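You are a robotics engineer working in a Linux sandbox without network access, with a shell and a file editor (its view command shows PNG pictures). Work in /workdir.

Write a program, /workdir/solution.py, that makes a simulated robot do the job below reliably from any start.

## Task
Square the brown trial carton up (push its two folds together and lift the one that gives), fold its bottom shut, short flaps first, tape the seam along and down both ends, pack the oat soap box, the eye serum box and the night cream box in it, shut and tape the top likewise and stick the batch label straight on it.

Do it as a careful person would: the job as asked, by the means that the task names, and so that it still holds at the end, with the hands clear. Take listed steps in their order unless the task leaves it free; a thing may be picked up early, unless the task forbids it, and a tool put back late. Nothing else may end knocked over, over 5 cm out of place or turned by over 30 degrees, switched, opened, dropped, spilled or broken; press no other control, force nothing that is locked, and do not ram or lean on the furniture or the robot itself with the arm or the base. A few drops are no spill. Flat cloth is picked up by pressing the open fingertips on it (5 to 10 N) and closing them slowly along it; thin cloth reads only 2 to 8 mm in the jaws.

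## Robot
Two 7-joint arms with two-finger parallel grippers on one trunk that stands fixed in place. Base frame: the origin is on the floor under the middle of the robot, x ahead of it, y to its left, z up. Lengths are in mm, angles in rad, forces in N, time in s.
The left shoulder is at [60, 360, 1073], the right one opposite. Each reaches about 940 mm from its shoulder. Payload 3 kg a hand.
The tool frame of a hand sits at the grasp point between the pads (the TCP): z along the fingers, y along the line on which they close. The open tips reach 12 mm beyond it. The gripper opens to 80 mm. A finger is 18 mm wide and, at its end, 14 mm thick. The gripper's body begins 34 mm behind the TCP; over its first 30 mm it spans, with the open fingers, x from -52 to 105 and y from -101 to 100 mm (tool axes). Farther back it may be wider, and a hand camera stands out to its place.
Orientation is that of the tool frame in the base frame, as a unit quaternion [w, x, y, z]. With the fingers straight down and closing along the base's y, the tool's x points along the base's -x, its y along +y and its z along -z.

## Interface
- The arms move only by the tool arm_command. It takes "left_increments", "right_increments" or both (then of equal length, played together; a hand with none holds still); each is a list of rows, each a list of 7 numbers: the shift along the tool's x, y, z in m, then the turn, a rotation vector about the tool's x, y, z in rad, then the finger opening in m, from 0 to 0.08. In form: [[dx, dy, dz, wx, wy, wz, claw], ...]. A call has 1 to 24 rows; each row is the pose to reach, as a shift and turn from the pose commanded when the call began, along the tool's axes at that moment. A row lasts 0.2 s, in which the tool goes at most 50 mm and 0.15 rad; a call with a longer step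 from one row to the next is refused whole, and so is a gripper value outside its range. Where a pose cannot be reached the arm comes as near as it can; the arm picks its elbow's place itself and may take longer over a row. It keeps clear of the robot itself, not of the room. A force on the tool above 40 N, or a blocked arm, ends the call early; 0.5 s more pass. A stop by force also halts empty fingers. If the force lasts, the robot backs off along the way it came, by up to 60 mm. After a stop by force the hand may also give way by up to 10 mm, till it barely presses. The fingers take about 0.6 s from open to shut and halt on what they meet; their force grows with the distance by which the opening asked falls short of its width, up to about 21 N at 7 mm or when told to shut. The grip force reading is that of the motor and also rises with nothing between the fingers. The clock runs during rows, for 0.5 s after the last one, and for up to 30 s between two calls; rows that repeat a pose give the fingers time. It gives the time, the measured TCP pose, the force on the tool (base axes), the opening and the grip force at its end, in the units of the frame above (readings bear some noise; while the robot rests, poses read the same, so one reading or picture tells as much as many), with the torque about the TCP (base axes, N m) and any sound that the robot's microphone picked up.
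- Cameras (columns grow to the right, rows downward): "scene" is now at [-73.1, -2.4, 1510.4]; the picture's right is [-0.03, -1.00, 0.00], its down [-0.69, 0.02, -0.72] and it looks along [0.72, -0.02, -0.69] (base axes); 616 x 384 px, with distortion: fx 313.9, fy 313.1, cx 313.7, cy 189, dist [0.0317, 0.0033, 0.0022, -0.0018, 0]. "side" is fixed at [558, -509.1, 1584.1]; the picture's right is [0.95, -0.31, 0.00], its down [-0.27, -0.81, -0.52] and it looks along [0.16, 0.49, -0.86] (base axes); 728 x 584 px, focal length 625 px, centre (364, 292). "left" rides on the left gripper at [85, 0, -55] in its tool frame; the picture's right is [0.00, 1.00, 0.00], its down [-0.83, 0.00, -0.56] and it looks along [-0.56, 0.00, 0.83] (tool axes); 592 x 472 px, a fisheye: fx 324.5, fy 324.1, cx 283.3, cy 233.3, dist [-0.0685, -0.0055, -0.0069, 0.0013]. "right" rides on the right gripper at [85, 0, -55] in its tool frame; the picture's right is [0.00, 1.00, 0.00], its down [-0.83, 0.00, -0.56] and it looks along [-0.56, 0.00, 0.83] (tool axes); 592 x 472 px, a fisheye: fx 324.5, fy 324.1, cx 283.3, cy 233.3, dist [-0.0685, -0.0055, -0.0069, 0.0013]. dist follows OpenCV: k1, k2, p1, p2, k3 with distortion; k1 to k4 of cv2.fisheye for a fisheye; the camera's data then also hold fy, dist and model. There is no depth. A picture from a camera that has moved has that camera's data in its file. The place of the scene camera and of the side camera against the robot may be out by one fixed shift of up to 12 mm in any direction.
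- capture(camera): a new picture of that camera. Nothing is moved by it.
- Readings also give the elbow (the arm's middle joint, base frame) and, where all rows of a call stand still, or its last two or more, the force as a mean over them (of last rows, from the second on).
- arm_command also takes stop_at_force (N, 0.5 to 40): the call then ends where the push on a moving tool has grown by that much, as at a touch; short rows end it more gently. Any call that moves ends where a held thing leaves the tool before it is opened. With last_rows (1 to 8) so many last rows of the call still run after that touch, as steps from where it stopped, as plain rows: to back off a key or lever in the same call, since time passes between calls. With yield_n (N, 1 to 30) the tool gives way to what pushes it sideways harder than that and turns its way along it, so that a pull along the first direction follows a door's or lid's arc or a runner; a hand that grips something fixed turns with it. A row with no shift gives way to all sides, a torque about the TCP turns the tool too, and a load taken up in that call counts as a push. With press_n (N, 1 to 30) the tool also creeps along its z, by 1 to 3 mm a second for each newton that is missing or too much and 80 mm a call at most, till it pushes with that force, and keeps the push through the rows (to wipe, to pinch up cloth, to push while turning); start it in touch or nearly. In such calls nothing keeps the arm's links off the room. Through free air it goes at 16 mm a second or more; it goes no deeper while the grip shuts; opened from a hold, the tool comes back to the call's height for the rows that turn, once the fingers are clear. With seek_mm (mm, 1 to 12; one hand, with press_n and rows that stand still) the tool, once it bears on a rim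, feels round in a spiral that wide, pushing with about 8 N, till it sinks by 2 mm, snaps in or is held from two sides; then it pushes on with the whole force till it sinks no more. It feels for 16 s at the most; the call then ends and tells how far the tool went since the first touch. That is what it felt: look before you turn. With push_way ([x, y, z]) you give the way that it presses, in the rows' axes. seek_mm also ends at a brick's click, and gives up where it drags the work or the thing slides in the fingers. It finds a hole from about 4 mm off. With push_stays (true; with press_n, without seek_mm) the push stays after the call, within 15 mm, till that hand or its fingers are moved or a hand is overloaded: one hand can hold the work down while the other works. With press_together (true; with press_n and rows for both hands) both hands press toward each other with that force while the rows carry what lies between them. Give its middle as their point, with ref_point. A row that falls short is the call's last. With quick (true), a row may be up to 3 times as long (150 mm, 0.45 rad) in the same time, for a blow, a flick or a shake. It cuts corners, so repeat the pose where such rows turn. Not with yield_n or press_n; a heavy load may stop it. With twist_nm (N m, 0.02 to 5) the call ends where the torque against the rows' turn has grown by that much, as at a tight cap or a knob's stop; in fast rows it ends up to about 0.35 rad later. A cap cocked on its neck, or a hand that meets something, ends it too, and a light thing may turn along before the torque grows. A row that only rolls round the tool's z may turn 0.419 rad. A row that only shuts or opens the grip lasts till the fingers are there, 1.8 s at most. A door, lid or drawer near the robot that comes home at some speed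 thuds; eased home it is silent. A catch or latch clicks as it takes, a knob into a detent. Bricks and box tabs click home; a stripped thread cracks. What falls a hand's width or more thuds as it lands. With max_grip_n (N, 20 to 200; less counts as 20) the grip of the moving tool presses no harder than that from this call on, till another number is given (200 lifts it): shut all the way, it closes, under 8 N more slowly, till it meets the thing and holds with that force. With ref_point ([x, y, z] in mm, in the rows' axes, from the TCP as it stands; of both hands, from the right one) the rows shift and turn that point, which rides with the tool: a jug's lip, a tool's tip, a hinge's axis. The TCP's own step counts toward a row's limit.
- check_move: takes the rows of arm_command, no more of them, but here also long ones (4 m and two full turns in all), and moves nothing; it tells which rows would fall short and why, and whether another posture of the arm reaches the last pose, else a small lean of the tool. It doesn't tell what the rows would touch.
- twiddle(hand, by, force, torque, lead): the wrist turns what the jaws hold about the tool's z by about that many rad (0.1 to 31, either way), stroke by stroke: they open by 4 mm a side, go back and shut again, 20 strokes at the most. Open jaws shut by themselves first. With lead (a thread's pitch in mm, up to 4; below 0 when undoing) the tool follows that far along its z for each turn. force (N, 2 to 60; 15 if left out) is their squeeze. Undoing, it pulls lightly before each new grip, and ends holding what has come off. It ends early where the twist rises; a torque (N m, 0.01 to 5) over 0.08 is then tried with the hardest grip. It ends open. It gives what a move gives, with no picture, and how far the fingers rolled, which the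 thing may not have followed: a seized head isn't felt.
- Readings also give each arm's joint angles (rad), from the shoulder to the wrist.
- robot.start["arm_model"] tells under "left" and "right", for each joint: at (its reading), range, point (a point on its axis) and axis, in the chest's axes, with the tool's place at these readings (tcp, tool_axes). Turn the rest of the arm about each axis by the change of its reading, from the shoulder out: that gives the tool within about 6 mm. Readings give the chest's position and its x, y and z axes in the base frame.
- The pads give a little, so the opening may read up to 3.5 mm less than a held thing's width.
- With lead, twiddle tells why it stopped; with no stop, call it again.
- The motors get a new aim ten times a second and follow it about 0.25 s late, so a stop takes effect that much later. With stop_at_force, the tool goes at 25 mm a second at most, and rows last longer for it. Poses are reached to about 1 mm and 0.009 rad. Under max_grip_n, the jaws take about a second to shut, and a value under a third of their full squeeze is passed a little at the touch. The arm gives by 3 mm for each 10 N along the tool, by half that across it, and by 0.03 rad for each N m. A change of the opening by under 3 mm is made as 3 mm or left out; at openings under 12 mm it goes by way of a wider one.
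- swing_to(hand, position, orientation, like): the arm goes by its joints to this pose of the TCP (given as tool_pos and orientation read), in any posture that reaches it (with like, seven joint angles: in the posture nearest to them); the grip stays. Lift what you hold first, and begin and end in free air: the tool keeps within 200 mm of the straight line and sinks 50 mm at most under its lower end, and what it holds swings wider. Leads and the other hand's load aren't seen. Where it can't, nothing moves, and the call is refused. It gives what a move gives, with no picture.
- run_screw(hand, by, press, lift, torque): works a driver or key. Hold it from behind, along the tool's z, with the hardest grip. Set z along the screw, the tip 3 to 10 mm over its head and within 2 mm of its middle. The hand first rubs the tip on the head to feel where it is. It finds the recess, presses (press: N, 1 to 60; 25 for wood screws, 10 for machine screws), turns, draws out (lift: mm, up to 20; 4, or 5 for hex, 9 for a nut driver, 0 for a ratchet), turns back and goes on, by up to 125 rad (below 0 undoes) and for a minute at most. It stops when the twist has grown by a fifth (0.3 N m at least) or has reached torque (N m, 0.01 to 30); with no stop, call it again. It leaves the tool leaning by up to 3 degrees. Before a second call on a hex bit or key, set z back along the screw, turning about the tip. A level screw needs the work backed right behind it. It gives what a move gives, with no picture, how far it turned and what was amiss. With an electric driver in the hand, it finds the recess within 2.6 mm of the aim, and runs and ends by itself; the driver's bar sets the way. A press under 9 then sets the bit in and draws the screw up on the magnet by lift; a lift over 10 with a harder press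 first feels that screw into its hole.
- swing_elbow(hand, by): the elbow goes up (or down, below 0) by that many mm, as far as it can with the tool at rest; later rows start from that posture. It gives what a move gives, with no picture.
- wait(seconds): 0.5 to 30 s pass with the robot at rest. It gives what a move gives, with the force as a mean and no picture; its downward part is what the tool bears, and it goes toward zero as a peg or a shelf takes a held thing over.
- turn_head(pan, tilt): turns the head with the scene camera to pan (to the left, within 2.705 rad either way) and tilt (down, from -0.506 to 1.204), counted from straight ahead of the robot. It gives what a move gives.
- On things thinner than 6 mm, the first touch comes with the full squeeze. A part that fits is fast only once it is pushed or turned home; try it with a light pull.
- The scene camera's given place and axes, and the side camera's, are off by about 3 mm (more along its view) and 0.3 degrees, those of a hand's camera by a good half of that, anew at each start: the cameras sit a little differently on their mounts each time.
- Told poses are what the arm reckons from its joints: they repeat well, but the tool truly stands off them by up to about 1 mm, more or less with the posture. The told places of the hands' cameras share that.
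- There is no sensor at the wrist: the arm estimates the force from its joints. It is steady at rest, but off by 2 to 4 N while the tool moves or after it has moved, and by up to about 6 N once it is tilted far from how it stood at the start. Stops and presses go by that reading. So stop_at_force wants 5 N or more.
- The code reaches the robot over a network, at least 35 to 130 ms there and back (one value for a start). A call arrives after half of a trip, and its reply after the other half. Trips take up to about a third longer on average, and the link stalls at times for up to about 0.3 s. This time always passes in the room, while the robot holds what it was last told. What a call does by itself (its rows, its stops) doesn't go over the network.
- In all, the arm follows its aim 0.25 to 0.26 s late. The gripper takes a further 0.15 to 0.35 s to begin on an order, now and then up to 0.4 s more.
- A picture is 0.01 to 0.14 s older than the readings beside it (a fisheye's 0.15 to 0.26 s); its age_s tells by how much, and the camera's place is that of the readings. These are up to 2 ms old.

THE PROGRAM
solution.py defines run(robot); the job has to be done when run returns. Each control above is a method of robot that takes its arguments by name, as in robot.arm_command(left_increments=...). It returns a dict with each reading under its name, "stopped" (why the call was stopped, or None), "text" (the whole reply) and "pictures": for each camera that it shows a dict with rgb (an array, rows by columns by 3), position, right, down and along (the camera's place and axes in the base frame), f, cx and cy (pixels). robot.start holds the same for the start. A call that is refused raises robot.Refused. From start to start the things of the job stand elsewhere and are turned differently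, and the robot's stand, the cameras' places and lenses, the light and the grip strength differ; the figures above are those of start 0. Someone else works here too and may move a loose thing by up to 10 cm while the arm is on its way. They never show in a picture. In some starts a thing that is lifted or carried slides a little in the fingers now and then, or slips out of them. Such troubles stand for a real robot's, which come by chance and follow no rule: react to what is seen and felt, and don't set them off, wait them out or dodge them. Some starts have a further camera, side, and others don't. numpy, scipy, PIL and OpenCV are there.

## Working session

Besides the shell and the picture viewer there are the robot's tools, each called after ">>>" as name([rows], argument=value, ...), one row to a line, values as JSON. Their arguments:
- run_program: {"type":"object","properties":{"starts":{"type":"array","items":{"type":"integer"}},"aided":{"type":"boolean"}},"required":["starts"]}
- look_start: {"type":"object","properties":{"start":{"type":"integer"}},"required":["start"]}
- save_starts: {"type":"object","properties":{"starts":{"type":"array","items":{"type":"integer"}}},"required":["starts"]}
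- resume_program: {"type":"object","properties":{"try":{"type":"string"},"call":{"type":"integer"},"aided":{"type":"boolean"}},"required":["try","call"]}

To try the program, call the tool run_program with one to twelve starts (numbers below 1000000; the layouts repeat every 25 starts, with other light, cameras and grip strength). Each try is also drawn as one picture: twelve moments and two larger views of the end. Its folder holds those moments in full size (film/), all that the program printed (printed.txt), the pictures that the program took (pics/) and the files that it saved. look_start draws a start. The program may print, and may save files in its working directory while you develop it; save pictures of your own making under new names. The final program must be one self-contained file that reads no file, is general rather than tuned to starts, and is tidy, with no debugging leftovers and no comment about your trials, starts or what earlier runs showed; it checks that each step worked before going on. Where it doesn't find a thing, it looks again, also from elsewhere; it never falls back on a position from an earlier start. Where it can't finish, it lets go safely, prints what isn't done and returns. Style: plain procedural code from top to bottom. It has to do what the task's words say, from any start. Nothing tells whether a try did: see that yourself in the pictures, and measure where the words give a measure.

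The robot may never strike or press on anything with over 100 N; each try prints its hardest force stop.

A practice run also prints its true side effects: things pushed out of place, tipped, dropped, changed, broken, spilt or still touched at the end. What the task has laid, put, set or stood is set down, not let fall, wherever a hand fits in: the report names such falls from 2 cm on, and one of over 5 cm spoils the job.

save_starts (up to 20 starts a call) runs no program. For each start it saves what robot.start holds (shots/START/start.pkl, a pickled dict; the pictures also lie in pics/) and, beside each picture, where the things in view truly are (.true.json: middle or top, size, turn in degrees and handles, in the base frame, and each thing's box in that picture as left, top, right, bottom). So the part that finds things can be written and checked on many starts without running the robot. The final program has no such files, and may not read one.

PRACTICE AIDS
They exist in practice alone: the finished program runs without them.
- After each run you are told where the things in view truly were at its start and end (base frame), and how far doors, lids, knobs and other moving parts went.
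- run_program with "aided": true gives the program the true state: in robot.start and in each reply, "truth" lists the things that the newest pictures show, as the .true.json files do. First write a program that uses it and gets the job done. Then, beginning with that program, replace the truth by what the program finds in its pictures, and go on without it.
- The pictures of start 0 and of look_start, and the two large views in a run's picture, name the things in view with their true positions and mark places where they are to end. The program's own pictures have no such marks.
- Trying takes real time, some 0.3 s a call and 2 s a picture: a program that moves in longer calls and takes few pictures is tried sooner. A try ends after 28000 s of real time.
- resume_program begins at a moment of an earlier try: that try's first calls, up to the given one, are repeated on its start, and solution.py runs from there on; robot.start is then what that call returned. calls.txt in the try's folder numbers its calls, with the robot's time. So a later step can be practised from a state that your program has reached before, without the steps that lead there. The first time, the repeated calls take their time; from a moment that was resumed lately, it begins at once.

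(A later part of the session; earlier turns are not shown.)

>>> run_program(starts=[304,310,316,317,318,319,320,323,324,302,306,313], aided=true)

```text
start 304: the program ran to its end; ended at 1685 s after 776 calls; force stops 0; side effects: none; picture: runs/099_start304/film.png
truly, at the start (base frame, mm): oat soap box middle [752.0, -198.0, 745.0], turned 66.0 degrees; brown trial carton inside top [661.0, 310.0, 808.0], turned -104.0 degrees; eye serum box middle [802.0, -38.0, 747.0], turned 96.0 degrees; night cream box middle [671.0, -24.0, 750.0], turned 63.0 degrees; batch label middle [696.0, 505.0, 805.0], turned -94.0 degrees; brown trial carton left bottom flap middle [630.0, 354.0, 738.0], turned to 0.0 degrees (shut 90.0, open 0.0); brown trial carton front bottom flap middle [618.0, 321.0, 732.0], turned to 0.0 degrees (shut 90.0, open 0.0); label feeder middle [722.0, 503.0, 767.0], turned -94.0 degrees; brown trial carton left wall middle [713.0, 333.0, 738.0], turned to 2.0 degrees (shut 90.0, open 0.0); brown trial carton back bottom flap middle [582.0, 175.0, 741.0], turned to 0.0 degrees (shut 90.0, open 0.0); brown trial carton right bottom flap middle [577.0, 140.0, 734.0], turned to -0.0 degrees (shut 90.0, open 0.0)
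truly, at the end (base frame, mm): brown trial carton middle [783.0, 22.0, 782.0], turned -91.0 degrees; oat soap box middle [672.0, 21.0, 748.0], turned 180.0 degrees; brown trial carton inside top [706.0, 23.0, 738.0], turned -91.0 degrees; eye serum box middle [683.0, 21.0, 786.0], turned 180.0 degrees; night cream box middle [751.0, 21.0, 754.0], turned 0.0 degrees; batch label middle [673.0, 23.0, 835.0], turned 179.0 degrees; label feeder middle [722.0, 503.0, 767.0], turned -94.0 degrees
truly, parts that move: brown trial carton left bottom flap turns from 90 (shut) to 0 (open) degrees: 0 at the start, 0 to 149.9 on the way, 89.7 at the end; brown trial carton front bottom flap turns from 90 (shut) to 0 (open) degrees: 0 at the start, -75.9 to 90.3 on the way, 90 at the end; brown trial carton left wall turns from 90 (shut) to 0 (open) degrees: 2 at the start, 2 to 135 on the way, 88.5 at the end; brown trial carton back bottom flap turns from 90 (shut) to 0 (open) degrees: 0 at the start, -74.2 to 90.3 on the way, 90 at the end; brown trial carton right bottom flap turns from 90 (shut) to 0 (open) degrees: -0 at the start, -0 to 152.4 on the way, 89.7 at the end; brown trial carton right top flap turns from 90 (shut) to 0 (open) degrees: -0 at the start, -0 to 151.3 on the way, 89.9 at the end; brown trial carton back top flap turns from 90 (shut) to 0 (open) degrees: 0 at the start, -75.1 to 90.3 on the way, 90.2 at the end; brown trial carton right wall turns from 90 (shut) to 0 (open) degrees: 2 at the start, 2 to 135 on the way, 88.5 at the end
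The carton is packed, taped and labelled.
END @776 t=1685.0 real=1842

start 310: the program ran to its end; ended at 1540 s after 680 calls; force stops 0; side effects: none; picture: runs/099_start310/film.png
truly, at the start (base frame, mm): brown trial carton middle [735.0, 255.0, 732.0], turned -90.0 degrees; oat soap box middle [820.0, -60.0, 745.0], turned -92.0 degrees; brown trial carton inside top [690.0, 255.0, 808.0], turned -90.0 degrees; eye serum box middle [759.0, -195.0, 747.0], turned -42.0 degrees; night cream box middle [643.0, -265.0, 750.0], turned -14.0 degrees; batch label middle [675.0, 465.0, 805.0], turned -90.0 degrees; brown trial carton left bottom flap middle [650.0, 290.0, 738.0], turned to 0.0 degrees (shut 90.0, open 0.0); brown trial carton front bottom flap middle [646.0, 255.0, 732.0], turned to 0.0 degrees (shut 90.0, open 0.0); brown trial carton back bottom flap middle [646.0, 105.0, 741.0], turned to 0.0 degrees (shut 90.0, open 0.0); brown trial carton back wall middle [735.0, 105.0, 741.0], turned to 178.0 degrees (shut 90.0, open 0.0); brown trial carton left wall middle [735.0, 290.0, 738.0], turned to 2.0 degrees (shut 90.0, open 0.0); label feeder middle [701.0, 465.0, 767.0], turned -90.0 degrees
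truly, at the end (base frame, mm): brown trial carton middle [784.0, 0.0, 782.0], turned -92.0 degrees; oat soap box middle [674.0, 0.0, 748.0], turned 0.0 degrees; brown trial carton inside top [707.0, 2.0, 738.0], turned -92.0 degrees; eye serum box middle [685.0, 0.0, 786.0], turned 0.0 degrees; night cream box middle [752.0, 0.0, 753.0], turned -90.0 degrees; batch label middle [675.0, 2.0, 835.0], turned 179.0 degrees; label feeder middle [701.0, 465.0, 767.0], turned -90.0 degrees
truly, parts that move: brown trial carton left bottom flap turns from 90 (shut) to 0 (open) degrees: 0 at the start, 0 to 150.1 on the way, 89.7 at the end; brown trial carton front bottom flap turns from 90 (shut) to 0 (open) degrees: 0 at the start, -76.3 to 90.3 on the way, 90 at the end; brown trial carton back bottom flap turns from 90 (shut) to 0 (open) degrees: 0 at the start, -73.9 to 90.3 on the way, 90 at the end; brown trial carton back wall turns from 90 (shut) to 0 (open) degrees: 178 at the start, 45 to 178 on the way, 92.2 at the end; brown trial carton left wall turns from 90 (shut) to 0 (open) degrees: 2 at the start, 2 to 135 on the way, 87.8 at the end; brown trial carton back top flap turns from 90 (shut) to 0 (open) degrees: 0 at the start, -75.4 to 90.3 on the way, 90.2 at the end; brown trial carton right bottom flap turns from 90 (shut) to 0 (open) degrees: -0 at the start, -0 to 153.8 on the way, 89.7 at the end; brown trial carton front top flap turns from 90 (shut) to 0 (open) degrees: 0 at the start, -74 to 90.3 on the way, 90.2 at the end
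The carton is packed, taped and labelled.
END @680 t=1539.7 real=1657

start 316: the program ran to its end; ended at 1507 s after 666 calls; force stops 0; side effects: none; picture: runs/099_start316/film.png
truly, at the start (base frame, mm): oat soap box middle [608.0, -355.0, 745.0], turned 178.0 degrees; brown trial carton inside top [690.0, 155.0, 808.0], turned -90.0 degrees; eye serum box middle [777.0, -164.0, 747.0], turned -48.0 degrees; night cream box middle [655.0, -265.0, 750.0], turned -57.0 degrees; batch label middle [675.0, 365.0, 805.0], turned -90.0 degrees; label feeder middle [701.0, 365.0, 767.0], turned -90.0 degrees; brown trial carton left bottom flap middle [650.0, 190.0, 738.0], turned to 0.0 degrees (shut 90.0, open 0.0); brown trial carton left wall middle [735.0, 190.0, 738.0], turned to 2.0 degrees (shut 90.0, open 0.0); brown trial carton front bottom flap middle [646.0, 155.0, 732.0], turned to 0.0 degrees (shut 90.0, open 0.0); brown trial carton left top flap middle [820.0, 190.0, 738.0], turned to 0.0 degrees (shut 90.0, open 0.0); brown trial carton front top flap middle [824.0, 155.0, 732.0], turned to 0.0 degrees (shut 90.0, open 0.0); brown trial carton back bottom flap middle [646.0, 5.0, 741.0], turned to 0.0 degrees (shut 90.0, open 0.0); blue tape gun middle [764.0, 519.0, 759.0], turned 10.0 degrees; brown trial carton right bottom flap middle [650.0, -30.0, 734.0], turned to -0.0 degrees (shut 90.0, open 0.0); brown trial carton back wall middle [735.0, 5.0, 741.0], turned to 178.0 degrees (shut 90.0, open 0.0)
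truly, at the end (base frame, mm): brown trial carton middle [784.0, -1.0, 782.0], turned -92.0 degrees; oat soap box middle [673.0, 1.0, 748.0], turned 0.0 degrees; brown trial carton inside top [707.0, 2.0, 738.0], turned -92.0 degrees; eye serum box middle [683.0, 1.0, 786.0], turned -1.0 degrees; night cream box middle [752.0, 0.0, 754.0], turned -91.0 degrees; batch label middle [676.0, 2.0, 835.0], turned 179.0 degrees; label feeder middle [701.0, 365.0, 767.0], turned -90.0 degrees; blue tape gun middle [761.0, 530.0, 759.0], turned 11.0 degrees
truly, parts that move: brown trial carton left bottom flap turns from 90 (shut) to 0 (open) degrees: 0 at the start, 0 to 148.8 on the way, 89.7 at the end; brown trial carton left wall turns from 90 (shut) to 0 (open) degrees: 2 at the start, 2 to 135 on the way, 88.5 at the end; brown trial carton front bottom flap turns from 90 (shut) to 0 (open) degrees: 0 at the start, -76.1 to 90.3 on the way, 90 at the end; brown trial carton left top flap turns from 90 (shut) to 0 (open) degrees: 0 at the start, 0 to 150.6 on the way, 89.9 at the end; brown trial carton front top flap turns from 90 (shut) to 0 (open) degrees: 0 at the start, -74 to 90.3 on the way, 90.2 at the end; brown trial carton back bottom flap turns from 90 (shut) to 0 (open) degrees: 0 at the start, -73.3 to 90.3 on the way, 90 at the end; brown trial carton right bottom flap turns from 90 (shut) to 0 (open) degrees: -0 at the start, -0 to 154.2 on the way, 89.7 at the end; brown trial carton back wall turns from 90 (shut) to 0 (open) degrees: 178 at the start, 45 to 178 on the way, 91.5 at the end
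The carton is packed, taped and labelled.
END @666 t=1507.2 real=1633

start 317: the program ran to its end; ended at 1492 s after 677 calls; force stops 1, the hardest at 40 N; side effects: none; picture: runs/099_start317/film.png
truly, at the start (base frame, mm): brown trial carton middle [721.0, 196.0, 732.0], turned -95.0 degrees; oat soap box middle [672.0, -334.0, 745.0], turned -108.0 degrees; brown trial carton inside top [677.0, 200.0, 808.0], turned -95.0 degrees; eye serum box middle [762.0, -128.0, 747.0], turned 15.0 degrees; night cream box middle [761.0, -214.0, 750.0], turned 150.0 degrees; batch label middle [685.0, 405.0, 805.0], turned -96.0 degrees; brown trial carton right bottom flap middle [619.0, 20.0, 734.0], turned to -0.0 degrees (shut 90.0, open 0.0); brown trial carton right wall middle [704.0, 12.0, 734.0], turned to 2.0 degrees (shut 90.0, open 0.0); brown trial carton back bottom flap middle [619.0, 55.0, 741.0], turned to 0.0 degrees (shut 90.0, open 0.0); brown trial carton back wall middle [707.0, 47.0, 741.0], turned to 178.0 degrees (shut 90.0, open 0.0); brown trial carton left bottom flap middle [640.0, 239.0, 738.0], turned to 0.0 degrees (shut 90.0, open 0.0); brown trial carton front bottom flap middle [633.0, 205.0, 732.0], turned to 0.0 degrees (shut 90.0, open 0.0); brown trial carton back top flap middle [796.0, 38.0, 741.0], turned to 0.0 degrees (shut 90.0, open 0.0); label feeder middle [711.0, 402.0, 767.0], turned -96.0 degrees; brown trial carton left wall middle [725.0, 231.0, 738.0], turned to 2.0 degrees (shut 90.0, open 0.0)
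truly, at the end (base frame, mm): brown trial carton middle [783.0, 0.0, 782.0], turned -90.0 degrees; brown trial carton inside top [706.0, 0.0, 738.0], turned -90.0 degrees; eye serum box middle [683.0, 0.0, 786.0], turned -180.0 degrees; night cream box middle [751.0, 0.0, 754.0], turned 90.0 degrees; batch label middle [674.0, 1.0, 835.0], turned 180.0 degrees; label feeder middle [711.0, 402.0, 767.0], turned -96.0 degrees; blue tape gun middle [763.0, 575.0, 759.0], turned 11.0 degrees
truly, parts that move: brown trial carton right bottom flap turns from 90 (shut) to 0 (open) degrees: -0 at the start, -0 to 153.3 on the way, 89.7 at the end; brown trial carton right wall turns from 90 (shut) to 0 (open) degrees: 2 at the start, 2 to 92.4 on the way, 89.7 at the end; brown trial carton back bottom flap turns from 90 (shut) to 0 (open) degrees: 0 at the start, -75.2 to 90.3 on the way, 90 at the end; brown trial carton back wall turns from 90 (shut) to 0 (open) degrees: 178 at the start, 45 to 178 on the way, 90.3 at the end; brown trial carton left bottom flap turns from 90 (shut) to 0 (open) degrees: 0 at the start, 0 to 150.2 on the way, 89.7 at the end; brown trial carton front bottom flap turns from 90 (shut) to 0 (open) degrees: 0 at the start, -75.7 to 90.3 on the way, 90 at the end; brown trial carton back top flap turns from 90 (shut) to 0 (open) degrees: 0 at the start, -74.9 to 90.3 on the way, 90.2 at the end; brown trial carton left wall turns from 90 (shut) to 0 (open) degrees: 2 at the start, 2 to 135 on the way, 89.7 at the end
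The carton is packed, taped and labelled.
END @677 t=1491.5 real=1654

start 318: the program ran to its end; ended at 1342 s after 620 calls; force stops 0; side effects: tc gun on the floor; picture: runs/099_start318/film.png
truly, at the start (base frame, mm): oat soap box middle [668.0, -141.0, 745.0], turned 93.0 degrees; brown trial carton inside top [690.0, 255.0, 808.0], turned -90.0 degrees; eye serum box middle [698.0, -275.0, 747.0], turned -57.0 degrees; night cream box middle [583.0, -252.0, 750.0], turned 109.0 degrees; batch label middle [675.0, 465.0, 805.0], turned -90.0 degrees; brown trial carton right bottom flap middle [650.0, 70.0, 734.0], turned to -0.0 degrees (shut 90.0, open 0.0); brown trial carton left bottom flap middle [650.0, 290.0, 738.0], turned to 0.0 degrees (shut 90.0, open 0.0); brown trial carton back bottom flap middle [646.0, 105.0, 741.0], turned to 0.0 degrees (shut 90.0, open 0.0); brown trial carton front bottom flap middle [646.0, 255.0, 732.0], turned to 0.0 degrees (shut 90.0, open 0.0); brown trial carton right wall middle [735.0, 70.0, 734.0], turned to 2.0 degrees (shut 90.0, open 0.0); label feeder middle [701.0, 465.0, 767.0], turned -90.0 degrees; brown trial carton back wall middle [735.0, 105.0, 741.0], turned to 178.0 degrees (shut 90.0, open 0.0); brown trial carton left wall middle [735.0, 290.0, 738.0], turned to 2.0 degrees (shut 90.0, open 0.0); brown trial carton right top flap middle [820.0, 70.0, 734.0], turned to -0.0 degrees (shut 90.0, open 0.0)
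truly, at the end (base frame, mm): brown trial carton middle [706.0, -3.0, 782.0], turned -141.0 degrees; oat soap box middle [636.0, 81.0, 748.0], turned 130.0 degrees; brown trial carton inside top [657.0, 56.0, 738.0], turned -141.0 degrees; eye serum box middle [642.0, 73.0, 786.0], turned -49.0 degrees; night cream box middle [684.0, 23.0, 753.0], turned 41.0 degrees; batch label middle [675.0, 465.0, 805.0], turned -90.0 degrees; label feeder middle [701.0, 465.0, 767.0], turned -90.0 degrees; brown trial carton back top flap middle [630.0, 84.0, 833.0], turned to 90.2 degrees (shut 90.0, open 0.0); brown trial carton back wall middle [606.0, 114.0, 782.0], turned to 91.4 degrees (shut 90.0, open 0.0)
truly, parts that move: brown trial carton right bottom flap turns from 90 (shut) to 0 (open) degrees: -0 at the start, -0 to 152.2 on the way, 89.7 at the end; brown trial carton left bottom flap turns from 90 (shut) to 0 (open) degrees: 0 at the start, 0 to 150.1 on the way, 89.7 at the end; brown trial carton back bottom flap turns from 90 (shut) to 0 (open) degrees: 0 at the start, -74.9 to 90.3 on the way, 90 at the end; brown trial carton front bottom flap turns from 90 (shut) to 0 (open) degrees: 0 at the start, -75.3 to 90.3 on the way, 90 at the end; brown trial carton right wall turns from 90 (shut) to 0 (open) degrees: 2 at the start, 2 to 135 on the way, 88.6 at the end; brown trial carton back wall turns from 90 (shut) to 0 (open) degrees: 178 at the start, 45 to 178 on the way, 91.4 at the end; brown trial carton left wall turns from 90 (shut) to 0 (open) degrees: 2 at the start, 2 to 135 on the way, 88.6 at the end; brown trial carton right top flap turns from 90 (shut) to 0 (open) degrees: -0 at the start, -0 to 151.9 on the way, 90 at the end
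Stopped: the tape gun was not found. Not done: tape the top, slide the carton clear, lay the label on, press the label down, put the tape gun back, take the hands clear.
END @620 t=1342.1 real=1465

start 319: the program ran to its end; ended at 1676 s after 773 calls; force stops 1, the hardest at 40 N; side effects: none; picture: runs/099_start319/film.png
truly, at the start (base frame, mm): oat soap box middle [643.0, -246.0, 745.0], turned -155.0 degrees; brown trial carton inside top [683.0, 293.0, 808.0], turned -80.0 degrees; eye serum box middle [791.0, -22.0, 747.0], turned -38.0 degrees; night cream box middle [616.0, -84.0, 750.0], turned -18.0 degrees; batch label middle [679.0, 500.0, 805.0], turned -89.0 degrees; brown trial carton left bottom flap middle [637.0, 320.0, 738.0], turned to 0.0 degrees (shut 90.0, open 0.0); brown trial carton front bottom flap middle [639.0, 285.0, 732.0], turned to 0.0 degrees (shut 90.0, open 0.0); label feeder middle [705.0, 500.0, 767.0], turned -89.0 degrees; brown trial carton left wall middle [721.0, 335.0, 738.0], turned to 2.0 degrees (shut 90.0, open 0.0); brown trial carton right bottom flap middle [677.0, 103.0, 734.0], turned to -0.0 degrees (shut 90.0, open 0.0); brown trial carton back bottom flap middle [666.0, 137.0, 741.0], turned to 0.0 degrees (shut 90.0, open 0.0); brown trial carton left top flap middle [804.0, 350.0, 738.0], turned to 0.0 degrees (shut 90.0, open 0.0); brown trial carton front top flap middle [814.0, 317.0, 732.0], turned to 0.0 degrees (shut 90.0, open 0.0); brown trial carton back wall middle [754.0, 153.0, 741.0], turned to 178.0 degrees (shut 90.0, open 0.0); brown trial carton right wall middle [760.0, 118.0, 734.0], turned to 2.0 degrees (shut 90.0, open 0.0)
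truly, at the end (base frame, mm): brown trial carton middle [784.0, 23.0, 782.0], turned -92.0 degrees; oat soap box middle [675.0, 24.0, 748.0], turned 0.0 degrees; brown trial carton inside top [707.0, 26.0, 738.0], turned -92.0 degrees; eye serum box middle [685.0, 24.0, 786.0], turned 180.0 degrees; night cream box middle [754.0, 23.0, 753.0], turned -90.0 degrees; batch label middle [677.0, 28.0, 835.0], turned 179.0 degrees; label feeder middle [705.0, 500.0, 767.0], turned -89.0 degrees
truly, parts that move: brown trial carton left bottom flap turns from 90 (shut) to 0 (open) degrees: 0 at the start, 0 to 151.9 on the way, 89.7 at the end; brown trial carton front bottom flap turns from 90 (shut) to 0 (open) degrees: 0 at the start, -76.5 to 90.3 on the way, 90 at the end; brown trial carton left wall turns from 90 (shut) to 0 (open) degrees: 2 at the start, 2 to 135 on the way, 88.3 at the end; brown trial carton right bottom flap turns from 90 (shut) to 0 (open) degrees: -0 at the start, -0 to 152.7 on the way, 89.7 at the end; brown trial carton back bottom flap turns from 90 (shut) to 0 (open) degrees: 0 at the start, -75.6 to 90.3 on the way, 90 at the end; brown trial carton left top flap turns from 90 (shut) to 0 (open) degrees: 0 at the start, 0 to 151.3 on the way, 89.9 at the end; brown trial carton front top flap turns from 90 (shut) to 0 (open) degrees: 0 at the start, -74.9 to 90.3 on the way, 90.2 at the end; brown trial carton back wall turns from 90 (shut) to 0 (open) degrees: 178 at the start, 45 to 178 on the way, 91.7 at the end
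The carton is packed, taped and labelled.
END @773 t=1675.5 real=1821

start 320: the program ran to its end; ended at 1513 s after 681 calls; force stops 0; side effects: none; picture: runs/099_start320/film.png
truly, at the start (base frame, mm): brown trial carton middle [654.0, 301.0, 732.0], turned -81.0 degrees; oat soap box middle [682.0, -10.0, 745.0], turned -157.0 degrees; brown trial carton inside top [610.0, 294.0, 808.0], turned -81.0 degrees; eye serum box middle [864.0, -2.0, 747.0], turned -134.0 degrees; night cream box middle [713.0, -260.0, 750.0], turned -39.0 degrees; batch label middle [652.0, 507.0, 805.0], turned -88.0 degrees; brown trial carton left bottom flap middle [565.0, 323.0, 738.0], turned to 0.0 degrees (shut 90.0, open 0.0); brown trial carton front bottom flap middle [567.0, 288.0, 732.0], turned to 0.0 degrees (shut 90.0, open 0.0); brown trial carton right bottom flap middle [598.0, 105.0, 734.0], turned to -0.0 degrees (shut 90.0, open 0.0); brown trial carton back bottom flap middle [589.0, 140.0, 741.0], turned to 0.0 degrees (shut 90.0, open 0.0); brown trial carton left wall middle [649.0, 336.0, 738.0], turned to 2.0 degrees (shut 90.0, open 0.0); brown trial carton back wall middle [677.0, 153.0, 741.0], turned to 178.0 degrees (shut 90.0, open 0.0); label feeder middle [678.0, 508.0, 767.0], turned -88.0 degrees; brown trial carton left top flap middle [733.0, 349.0, 738.0], turned to 0.0 degrees (shut 90.0, open 0.0); brown trial carton front top flap middle [742.0, 314.0, 732.0], turned to 0.0 degrees (shut 90.0, open 0.0); brown trial carton back top flap middle [765.0, 166.0, 741.0], turned to 0.0 degrees (shut 90.0, open 0.0)
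truly, at the end (base frame, mm): brown trial carton middle [783.0, 30.0, 782.0], turned -91.0 degrees; oat soap box middle [673.0, 29.0, 748.0], turned 0.0 degrees; brown trial carton inside top [706.0, 31.0, 738.0], turned -91.0 degrees; eye serum box middle [683.0, 29.0, 786.0], turned 0.0 degrees; night cream box middle [752.0, 29.0, 753.0], turned -90.0 degrees; batch label middle [673.0, 33.0, 835.0], turned 180.0 degrees; label feeder middle [678.0, 508.0, 767.0], turned -88.0 degrees
truly, parts that move: brown trial carton left bottom flap turns from 90 (shut) to 0 (open) degrees: 0 at the start, 0 to 148.8 on the way, 89.7 at the end; brown trial carton front bottom flap turns from 90 (shut) to 0 (open) degrees: 0 at the start, -77.4 to 90.4 on the way, 90 at the end; brown trial carton right bottom flap turns from 90 (shut) to 0 (open) degrees: -0 at the start, -0 to 155.6 on the way, 89.7 at the end; brown trial carton back bottom flap turns from 90 (shut) to 0 (open) degrees: 0 at the start, -74.6 to 90.4 on the way, 90 at the end; brown trial carton left wall turns from 90 (shut) to 0 (open) degrees: 2 at the start, 2 to 135 on the way, 89.4 at the end; brown trial carton back wall turns from 90 (shut) to 0 (open) degrees: 178 at the start, 45 to 178 on the way, 90.6 at the end; brown trial carton left top flap turns from 90 (shut) to 0 (open) degrees: 0 at the start, 0 to 148.1 on the way, 89.9 at the end; brown trial carton front top flap turns from 90 (shut) to 0 (open) degrees: 0 at the start, -74.7 to 90.3 on the way, 90.2 at the end
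The carton is packed, taped and labelled.
END @681 t=1513.1 real=1655

start 323: the program ran to its end; ended at 329 s after 224 calls; force stops 0; side effects: none; picture: runs/099_start323/film.png
truly, at the start (base frame, mm): oat soap box middle [726.0, -355.0, 745.0], turned -102.0 degrees; brown trial carton inside top [666.0, 157.0, 808.0], turned -80.0 degrees; eye serum box middle [716.0, -160.0, 747.0], turned 171.0 degrees; night cream box middle [784.0, -244.0, 750.0], turned 94.0 degrees; batch label middle [638.0, 360.0, 805.0], turned -89.0 degrees; label feeder middle [664.0, 361.0, 767.0], turned -89.0 degrees; brown trial carton left bottom flap middle [620.0, 185.0, 738.0], turned to 0.0 degrees (shut 90.0, open 0.0); brown trial carton front bottom flap middle [622.0, 149.0, 732.0], turned to 0.0 degrees (shut 90.0, open 0.0); brown trial carton left wall middle [704.0, 200.0, 738.0], turned to 2.0 degrees (shut 90.0, open 0.0); brown trial carton left top flap middle [787.0, 215.0, 738.0], turned to 0.0 degrees (shut 90.0, open 0.0); brown trial carton front top flap middle [797.0, 181.0, 732.0], turned to 0.0 degrees (shut 90.0, open 0.0); brown trial carton right bottom flap middle [659.0, -32.0, 734.0], turned to -0.0 degrees (shut 90.0, open 0.0); brown trial carton back bottom flap middle [649.0, 2.0, 741.0], turned to 0.0 degrees (shut 90.0, open 0.0); brown trial carton right wall middle [742.0, -17.0, 734.0], turned to 2.0 degrees (shut 90.0, open 0.0); brown trial carton back wall middle [736.0, 18.0, 741.0], turned to 178.0 degrees (shut 90.0, open 0.0); blue tape gun middle [764.0, 519.0, 759.0], turned 10.0 degrees
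truly, at the end (base frame, mm): oat soap box middle [727.0, -356.0, 745.0], turned -102.0 degrees; brown trial carton inside top [666.0, 157.0, 808.0], turned -80.0 degrees; eye serum box middle [822.0, -447.0, 747.0], turned 173.0 degrees; night cream box middle [672.0, -447.0, 750.0], turned -8.0 degrees; batch label middle [638.0, 360.0, 805.0], turned -89.0 degrees; label feeder middle [664.0, 361.0, 767.0], turned -89.0 degrees; blue tape gun middle [764.0, 519.0, 759.0], turned 10.0 degrees; brown trial carton left bottom flap middle [620.0, 185.0, 738.0], turned to 0.0 degrees (shut 90.0, open 0.0)
truly, parts that move: brown trial carton left bottom flap turns from 90 (shut) to 0 (open) degrees: 0 at the start, 0 to 0 on the way, 0 at the end; brown trial carton front bottom flap turns from 90 (shut) to 0 (open) degrees: 0 at the start, 0 to 0 on the way, 0 at the end; brown trial carton left wall turns from 90 (shut) to 0 (open) degrees: 2 at the start, 2 to 2 on the way, 2 at the end; brown trial carton left top flap turns from 90 (shut) to 0 (open) degrees: 0 at the start, 0 to 0 on the way, 0 at the end; brown trial carton front top flap turns from 90 (shut) to 0 (open) degrees: 0 at the start, 0 to 0 on the way, 0 at the end; brown trial carton right bottom flap turns from 90 (shut) to 0 (open) degrees: -0 at the start, -0 to -0 on the way, -0 at the end; brown trial carton back bottom flap turns from 90 (shut) to 0 (open) degrees: 0 at the start, 0 to 0 on the way, 0 at the end; brown trial carton right wall turns from 90 (shut) to 0 (open) degrees: 2 at the start, 2 to 2 on the way, 2 at the end
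Stopped: the boxes could not be set aside. Not done: set the boxes aside, square the carton, turn it bottom up, open out its bottom, fold the bottom shut, tape the bottom, slide the carton clear, turnEND @224 t=328.6 real=376

start 324: the program ran to its end; ended at 1768 s after 808 calls; force stops 0; side effects: none; picture: runs/099_start324/film.png
truly, at the start (base frame, mm): oat soap box middle [733.0, -326.0, 745.0], turned -107.0 degrees; brown trial carton inside top [669.0, 162.0, 808.0], turned -98.0 degrees; eye serum box middle [913.0, -180.0, 747.0], turned -142.0 degrees; night cream box middle [626.0, -127.0, 750.0], turned -83.0 degrees; batch label middle [665.0, 403.0, 805.0], turned -101.0 degrees; label feeder middle [690.0, 398.0, 767.0], turned -101.0 degrees; brown trial carton left bottom flap middle [634.0, 203.0, 738.0], turned to 0.0 degrees (shut 90.0, open 0.0); brown trial carton right bottom flap middle [604.0, -15.0, 734.0], turned to -0.0 degrees (shut 90.0, open 0.0); brown trial carton front bottom flap middle [625.0, 168.0, 732.0], turned to 0.0 degrees (shut 90.0, open 0.0); brown trial carton right wall middle [688.0, -27.0, 734.0], turned to 2.0 degrees (shut 90.0, open 0.0); brown trial carton back bottom flap middle [605.0, 20.0, 741.0], turned to 0.0 degrees (shut 90.0, open 0.0); brown trial carton left wall middle [718.0, 191.0, 738.0], turned to 2.0 degrees (shut 90.0, open 0.0); brown trial carton back wall middle [693.0, 8.0, 741.0], turned to 178.0 degrees (shut 90.0, open 0.0); brown trial carton right top flap middle [772.0, -38.0, 734.0], turned to -0.0 degrees (shut 90.0, open 0.0); brown trial carton back top flap middle [781.0, -4.0, 741.0], turned to 0.0 degrees (shut 90.0, open 0.0); brown trial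 carton left top flap middle [802.0, 180.0, 738.0], turned to 0.0 degrees (shut 90.0, open 0.0)
truly, at the end (base frame, mm): brown trial carton middle [783.0, 0.0, 782.0], turned -90.0 degrees; oat soap box middle [672.0, -2.0, 748.0], turned 0.0 degrees; brown trial carton inside top [706.0, 0.0, 738.0], turned -90.0 degrees; eye serum box middle [683.0, -1.0, 786.0], turned 0.0 degrees; night cream box middle [750.0, -1.0, 753.0], turned -180.0 degrees; batch label middle [672.0, 4.0, 835.0], turned -180.0 degrees; label feeder middle [690.0, 398.0, 767.0], turned -101.0 degrees; blue tape gun middle [762.0, 576.0, 759.0], turned 10.0 degrees
truly, parts that move: brown trial carton left bottom flap turns from 90 (shut) to 0 (open) degrees: 0 at the start, 0 to 150 on the way, 89.7 at the end; brown trial carton right bottom flap turns from 90 (shut) to 0 (open) degrees: -0 at the start, -0 to 152.6 on the way, 89.7 at the end; brown trial carton front bottom flap turns from 90 (shut) to 0 (open) degrees: 0 at the start, -76.2 to 90.3 on the way, 90 at the end; brown trial carton right wall turns from 90 (shut) to 0 (open) degrees: 2 at the start, 2 to 135 on the way, 89.6 at the end; brown trial carton back bottom flap turns from 90 (shut) to 0 (open) degrees: 0 at the start, -74.7 to 90.3 on the way, 90 at the end; brown trial carton left wall turns from 90 (shut) to 0 (open) degrees: 2 at the start, 2 to 135 on the way, 89.6 at the end; brown trial carton back wall turns from 90 (shut) to 0 (open) degrees: 178 at the start, 45 to 178 on the way, 90.4 at the end; brown trial carton right top flap turns from 90 (shut) to 0 (open) degrees: -0 at the start, -0 to 153.6 on the way, 90 at the end
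The carton is packed, taped and labelled.
END @807 t=1768.0 real=1985

start 302: the program ran to its end; ended at 1547 s after 673 calls; force stops 0; side effects: none; picture: runs/099_start302/film.png
truly, at the start (base frame, mm): oat soap box middle [617.0, -418.0, 745.0], turned -3.0 degrees; brown trial carton inside top [690.0, 105.0, 808.0], turned -90.0 degrees; eye serum box middle [833.0, -316.0, 747.0], turned 118.0 degrees; night cream box middle [730.0, -294.0, 750.0], turned 59.0 degrees; batch label middle [675.0, 315.0, 805.0], turned -90.0 degrees; brown trial carton left bottom flap middle [650.0, 140.0, 738.0], turned to 0.0 degrees (shut 90.0, open 0.0); brown trial carton front bottom flap middle [646.0, 105.0, 732.0], turned to 0.0 degrees (shut 90.0, open 0.0); label feeder middle [701.0, 315.0, 767.0], turned -90.0 degrees; brown trial carton left wall middle [735.0, 140.0, 738.0], turned to 2.0 degrees (shut 90.0, open 0.0); brown trial carton back bottom flap middle [646.0, -45.0, 741.0], turned to 0.0 degrees (shut 90.0, open 0.0); brown trial carton left top flap middle [820.0, 140.0, 738.0], turned to 0.0 degrees (shut 90.0, open 0.0); brown trial carton right bottom flap middle [650.0, -80.0, 734.0], turned to -0.0 degrees (shut 90.0, open 0.0); brown trial carton back wall middle [735.0, -45.0, 741.0], turned to 178.0 degrees (shut 90.0, open 0.0); brown trial carton front top flap middle [824.0, 105.0, 732.0], turned to 0.0 degrees (shut 90.0, open 0.0); brown trial carton right wall middle [735.0, -80.0, 734.0], turned to 2.0 degrees (shut 90.0, open 0.0); brown trial carton back top flap middle [824.0, -45.0, 741.0], turned to 0.0 degrees (shut 90.0, open 0.0)
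truly, at the end (base frame, mm): brown trial carton middle [783.0, -24.0, 782.0], turned -91.0 degrees; oat soap box middle [673.0, -24.0, 748.0], turned 179.0 degrees; brown trial carton inside top [706.0, -23.0, 738.0], turned -91.0 degrees; eye serum box middle [682.0, -24.0, 786.0], turned 179.0 degrees; night cream box middle [752.0, -23.0, 753.0], turned -1.0 degrees; batch label middle [675.0, -22.0, 835.0], turned 179.0 degrees; label feeder middle [701.0, 315.0, 767.0], turned -90.0 degrees; blue tape gun middle [762.0, 476.0, 759.0], turned 11.0 degrees
truly, parts that move: brown trial carton left bottom flap turns from 90 (shut) to 0 (open) degrees: 0 at the start, 0 to 152.5 on the way, 89.7 at the end; brown trial carton front bottom flap turns from 90 (shut) to 0 (open) degrees: 0 at the start, -76.4 to 90.3 on the way, 90 at the end; brown trial carton left wall turns from 90 (shut) to 0 (open) degrees: 2 at the start, 2 to 135 on the way, 88.7 at the end; brown trial carton back bottom flap turns from 90 (shut) to 0 (open) degrees: 0 at the start, -75.4 to 90.3 on the way, 90 at the end; brown trial carton left top flap turns from 90 (shut) to 0 (open) degrees: 0 at the start, 0 to 151.4 on the way, 89.9 at the end; brown trial carton right bottom flap turns from 90 (shut) to 0 (open) degrees: -0 at the start, -0 to 151.6 on the way, 89.7 at the end; brown trial carton back wall turns from 90 (shut) to 0 (open) degrees: 178 at the start, 45 to 178 on the way, 91.3 at the end; brown trial carton front top flap turns from 90 (shut) to 0 (open) degrees: 0 at the start, -74.8 to 90.3 on the way, 90.2 at the end
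The carton is packed, taped and labelled.
END @673 t=1546.7 real=1696

start 306: the program ran to its end; ended at 1046 s after 476 calls; force stops 0; side effects: none; picture: runs/099_start306/film.png
truly, at the start (base frame, mm): brown trial carton middle [649.0, 132.0, 732.0], turned -83.0 degrees; oat soap box middle [705.0, -218.0, 745.0], turned 170.0 degrees; brown trial carton inside top [604.0, 127.0, 808.0], turned -83.0 degrees; eye serum box middle [660.0, -355.0, 747.0], turned 44.0 degrees; night cream box middle [872.0, -130.0, 750.0], turned 46.0 degrees; batch label middle [710.0, 342.0, 805.0], turned -87.0 degrees; label feeder middle [736.0, 343.0, 767.0], turned -87.0 degrees; brown trial carton back bottom flap middle [578.0, -27.0, 741.0], turned to 0.0 degrees (shut 90.0, open 0.0); brown trial carton back wall middle [666.0, -17.0, 741.0], turned to 178.0 degrees (shut 90.0, open 0.0); brown trial carton left wall middle [645.0, 167.0, 738.0], turned to 2.0 degrees (shut 90.0, open 0.0); brown trial carton left bottom flap middle [560.0, 157.0, 738.0], turned to 0.0 degrees (shut 90.0, open 0.0); brown trial carton left top flap middle [729.0, 177.0, 738.0], turned to 0.0 degrees (shut 90.0, open 0.0); blue tape gun middle [764.0, 519.0, 759.0], turned 10.0 degrees; brown trial carton back top flap middle [754.0, -7.0, 741.0], turned to 0.0 degrees (shut 90.0, open 0.0); brown trial carton front bottom flap middle [560.0, 122.0, 732.0], turned to 0.0 degrees (shut 90.0, open 0.0); brown trial carton front top flap middle [737.0, 142.0, 732.0], turned to 0.0 degrees (shut 90.0, open 0.0)
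truly, at the end (base frame, mm): brown trial carton middle [700.0, 23.0, 782.0], turned -149.0 degrees; oat soap box middle [596.0, -156.0, 756.0], turned 23.0 degrees; brown trial carton inside top [660.0, 88.0, 738.0], turned -149.0 degrees; eye serum box middle [829.0, -440.0, 747.0], turned -6.0 degrees; night cream box middle [739.0, -437.0, 750.0], turned -7.0 degrees; batch label middle [710.0, 342.0, 805.0], turned -87.0 degrees; brown trial carton back top flap middle [605.0, 174.0, 862.0], turned to -40.2 degrees (shut 90.0, open 0.0); label feeder middle [736.0, 343.0, 767.0], turned -87.0 degrees; brown trial carton back wall middle [618.0, 153.0, 782.0], turned to 90.9 degrees (shut 90.0, open 0.0); brown trial carton left top flap middle [754.0, 146.0, 867.0], turned to 0.0 degrees (shut 90.0, open 0.0); blue tape gun middle [773.0, 553.0, 759.0], turned 11.0 degrees
truly, parts that move: brown trial carton back bottom flap turns from 90 (shut) to 0 (open) degrees: 0 at the start, -74.8 to 90.3 on the way, 90.2 at the end; brown trial carton back wall turns from 90 (shut) to 0 (open) degrees: 178 at the start, 45 to 178 on the way, 90.9 at the end; brown trial carton left wall turns from 90 (shut) to 0 (open) degrees: 2 at the start, 2 to 135 on the way, 89.1 at the end; brown trial carton left bottom flap turns from 90 (shut) to 0 (open) degrees: 0 at the start, 0 to 149.8 on the way, 89.9 at the end; brown trial carton left top flap turns from 90 (shut) to 0 (open) degrees: 0 at the start, 0 to 0 on the way, 0 at the end; brown trial carton back top flap turns from 90 (shut) to 0 (open) degrees: 0 at the start, -75.4 to 1.2 on the way, -40.2 at the end; brown trial carton front bottom flap turns from 90 (shut) to 0 (open) degrees: 0 at the start, -76.1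 to 90.3 on the way, 90.1 at the end; brown trial carton front top flap turns from 90 (shut) to 0 (open) degrees: 0 at the start, -73.9 to 0.8 on the way, -39.4 at the end
Stopped: the oat soap box does not go down into the carton. Not done: pack the oat soap box, pack the night cream box, pack the eye serum box, fold the top shut, tape the top, slide the carton clear, END @476 t=1045.9 real=1083

start 313: the program ran to its end; ended at 1484 s after 665 calls; force stops 1, the hardest at 40 N; side effects: none; picture: runs/099_start313/film.png
truly, at the start (base frame, mm): brown trial carton middle [765.0, 289.0, 732.0], turned -98.0 degrees; oat soap box middle [745.0, -103.0, 745.0], turned 95.0 degrees; brown trial carton inside top [721.0, 295.0, 808.0], turned -98.0 degrees; eye serum box middle [662.0, -113.0, 747.0], turned -67.0 degrees; night cream box middle [671.0, -236.0, 750.0], turned 131.0 degrees; batch label middle [747.0, 501.0, 805.0], turned -80.0 degrees; brown trial carton left bottom flap middle [686.0, 335.0, 738.0], turned to 0.0 degrees (shut 90.0, open 0.0); brown trial carton front bottom flap middle [677.0, 301.0, 732.0], turned to 0.0 degrees (shut 90.0, open 0.0); brown trial carton back bottom flap middle [656.0, 153.0, 741.0], turned to 0.0 degrees (shut 90.0, open 0.0); brown trial carton right bottom flap middle [655.0, 117.0, 734.0], turned to -0.0 degrees (shut 90.0, open 0.0); brown trial carton left wall middle [770.0, 323.0, 738.0], turned to 2.0 degrees (shut 90.0, open 0.0); label feeder middle [772.0, 505.0, 767.0], turned -80.0 degrees; brown trial carton back wall middle [744.0, 140.0, 741.0], turned to 178.0 degrees (shut 90.0, open 0.0); brown trial carton right wall middle [739.0, 105.0, 734.0], turned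 to 2.0 degrees (shut 90.0, open 0.0)
truly, at the end (base frame, mm): brown trial carton middle [783.0, 27.0, 782.0], turned -91.0 degrees; oat soap box middle [674.0, 27.0, 748.0], turned -180.0 degrees; brown trial carton inside top [707.0, 29.0, 738.0], turned -91.0 degrees; eye serum box middle [684.0, 28.0, 786.0], turned 1.0 degrees; night cream box middle [752.0, 28.0, 754.0], turned 91.0 degrees; batch label middle [676.0, 29.0, 835.0], turned 180.0 degrees; label feeder middle [772.0, 505.0, 767.0], turned -80.0 degrees
truly, parts that move: brown trial carton left bottom flap turns from 90 (shut) to 0 (open) degrees: 0 at the start, 0 to 152.9 on the way, 89.7 at the end; brown trial carton front bottom flap turns from 90 (shut) to 0 (open) degrees: 0 at the start, -75.4 to 90.3 on the way, 90 at the end; brown trial carton back bottom flap turns from 90 (shut) to 0 (open) degrees: 0 at the start, -75.5 to 90.3 on the way, 90 at the end; brown trial carton right bottom flap turns from 90 (shut) to 0 (open) degrees: -0 at the start, -0 to 152.3 on the way, 89.7 at the end; brown trial carton left wall turns from 90 (shut) to 0 (open) degrees: 2 at the start, 2 to 135 on the way, 89.1 at the end; brown trial carton back wall turns from 90 (shut) to 0 (open) degrees: 178 at the start, 45 to 178 on the way, 90.9 at the end; brown trial carton right wall turns from 90 (shut) to 0 (open) degrees: 2 at the start, 2 to 135 on the way, 89.1 at the end; brown trial carton back top flap turns from 90 (shut) to 0 (open) degrees: 0 at the start, -75.4 to 90.3 on the way, 90.2 at the end
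The carton is packed, taped and labelled.
END @665 t=1484.5 real=1639
```

```bash
cd /workdir; ./brief 099 150 | grep -v "^\[*.*END\|The carton is\|heard: snap\|heard: click" | cut -c1-210
```

```text
== 099_start302
[16 @586 t=1382]     label in hand 69 -0.41552841928724804 7.080063329679698
[17 @627 t=1475]     label 1.6603563375744634 30.771860382806246 0.35370427526731874
== 099_start304
[6 @188 t=438]    ** 222 heard: thud
   !! 222 stopped in row 4 (left hand): the held thing left the tool; the commanded pose is now the measured one
    TROUBLE tape_shut a move was stopped (stopped in row 4 (left hand): the held thing left the tool; the commanded pose is now the measured one) 222
[10 @449 t=996]    !! 462 stopped in row 4 (right hand): the held thing left the tool; the commanded pose is now the measured one
[16 @689 t=1520]     label in hand 69 0.1360693703639677 1.3912434539033005
[17 @730 t=1612]     label 1.1238045058132664 32.94792058457631 -0.0776303626954018
== 099_start306
[1 @5 t=6]    !! 21 stopped in row 4 (right hand): the held thing left the tool; the commanded pose is now the measured one
[10 @378 t=859]    !! 392 stopped in row 7 (right hand): the held thing left the tool; the commanded pose is now the measured one
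    TROUBLE pack a move was stopped (stopped in row 7 (right hand): the held thing left the tool; the commanded pose is now the measured one) 392
   ** 416 heard: thud
   !! 416 stopped in row 16 (right hand): the held thing left the tool; the commanded pose is now the measured one
    TROUBLE pack a move was stopped (stopped in row 16 (right hand): the held thing left the tool; the commanded pose is now the measured one) 416
    TROUBLE pack the oat soap box does not go down into the carton 464
Stopped: the oat soap box does not go down into the carton. Not done: pack the oat soap box, pack the night cream box, pack the eye serum box, fold th
== 099_start310
[16 @593 t=1380]     label in hand 69 0.0020933788632667765 3.1355620509073177
[17 @634 t=1468]     label 1.7008130008230429 31.946424834728827 0.4243158514149741
== 099_start313
[16 @578 t=1328]    !! 592 stopped in row 1 (left hand): the force on the tool passed its limit at 40 N (the readings are from after the stop); the co
    label in hand 69 1.0497120370603248 2.0677018633540363
[17 @619 t=1416]     label 0.9548109033458649 30.919657064567517 0.8229687036481437
== 099_start316
[16 @579 t=1346]     label in hand 69 0.5411223471604032 2.6116307392522224
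[17 @620 t=1438]     label 1.8306157406463874 30.476613475400192 0.588428779312494
== 099_start317
[6 @180 t=420]    !! 208 stopped in row 1 (left hand): the force on the tool passed its limit at 40 N (the readings are from after the stop); the comm
[16 @591 t=1337]     label in hand 69 -0.20829027941007824 6.61664839848983
[17 @631 t=1423]     label 1.3982954121442632 31.518298621214647 -0.028578563013866187
== 099_start318
   ** 562 heard: thud, thud
   !! 562 stopped in row 12 (left hand): the held thing left the tool; the commanded pose is now the measured one
    TROUBLE tape_shut a move was stopped (stopped in row 12 (left hand): the held thing left the tool; the commanded pose is now the measured one) 562
    TROUBLE tape_shut the tape gun was not found 588
    TROUBLE tape_shut the tape gun was not found 613
Stopped: the tape gun was not found. Not done: tape the top, slide the carton clear, lay the label on, press the label down, put the tape gun back, ta
== 099_start319
[1 @5 t=7]    !! 48 stopped in row 4 (right hand): the held thing left the tool; the commanded pose is now the measured one
[12 @445 t=992]    ** 460 heard: thud
   !! 460 stopped in row 1 (right hand): the held thing left the tool; the commanded pose is now the measured one
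    TROUBLE pack a move was stopped (stopped in row 1 (right hand): the held thing left the tool; the commanded pose is now the measured one) 460
[14 @536 t=1192]    !! 561 stopped in row 13 (right hand): the force on the tool passed its limit at 40 N (the readings are from after the stop); the 
    TROUBLE tape_shut a move was stopped (stopped in row 13 (right hand): the force on the tool passed its limit at 40 N (the readings are from after 
[16 @686 t=1518]     label in hand 69 4.412252021044183e-16 3.999999999999999
[17 @727 t=1607]     label 3.433135501311146 29.624171400354278 -0.20596647953993852
== 099_start320
[16 @594 t=1355]     label in hand 69 0.4762327242174679 5.20630861040068
[17 @635 t=1443]     label 3.056460259395033 33.08869649109639 -0.0873239790227558
== 099_start323
[1 @5 t=6]    !! 21 stopped in row 4 (right hand): the held thing left the tool; the commanded pose is now the measured one
    TROUBLE park_boxes the boxes could not be set aside 73
    TROUBLE park_boxes the boxes could not be set aside 135
    TROUBLE park_boxes the boxes could not be set aside 217
Stopped: the boxes could not be set aside. Not done: set the boxes aside, square the carton, turn it bottom up, open out its bottom, fold the bottom s
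== 099_start324
    TROUBLE tape_shut tape is missing on the seam or on an end 309
[16 @721 t=1612]     label in hand 69 0.8477565693034503 1.4968335160151014
[17 @761 t=1700]     label 4.546097313851952 34.49642252374223 0.7066486353388086
```

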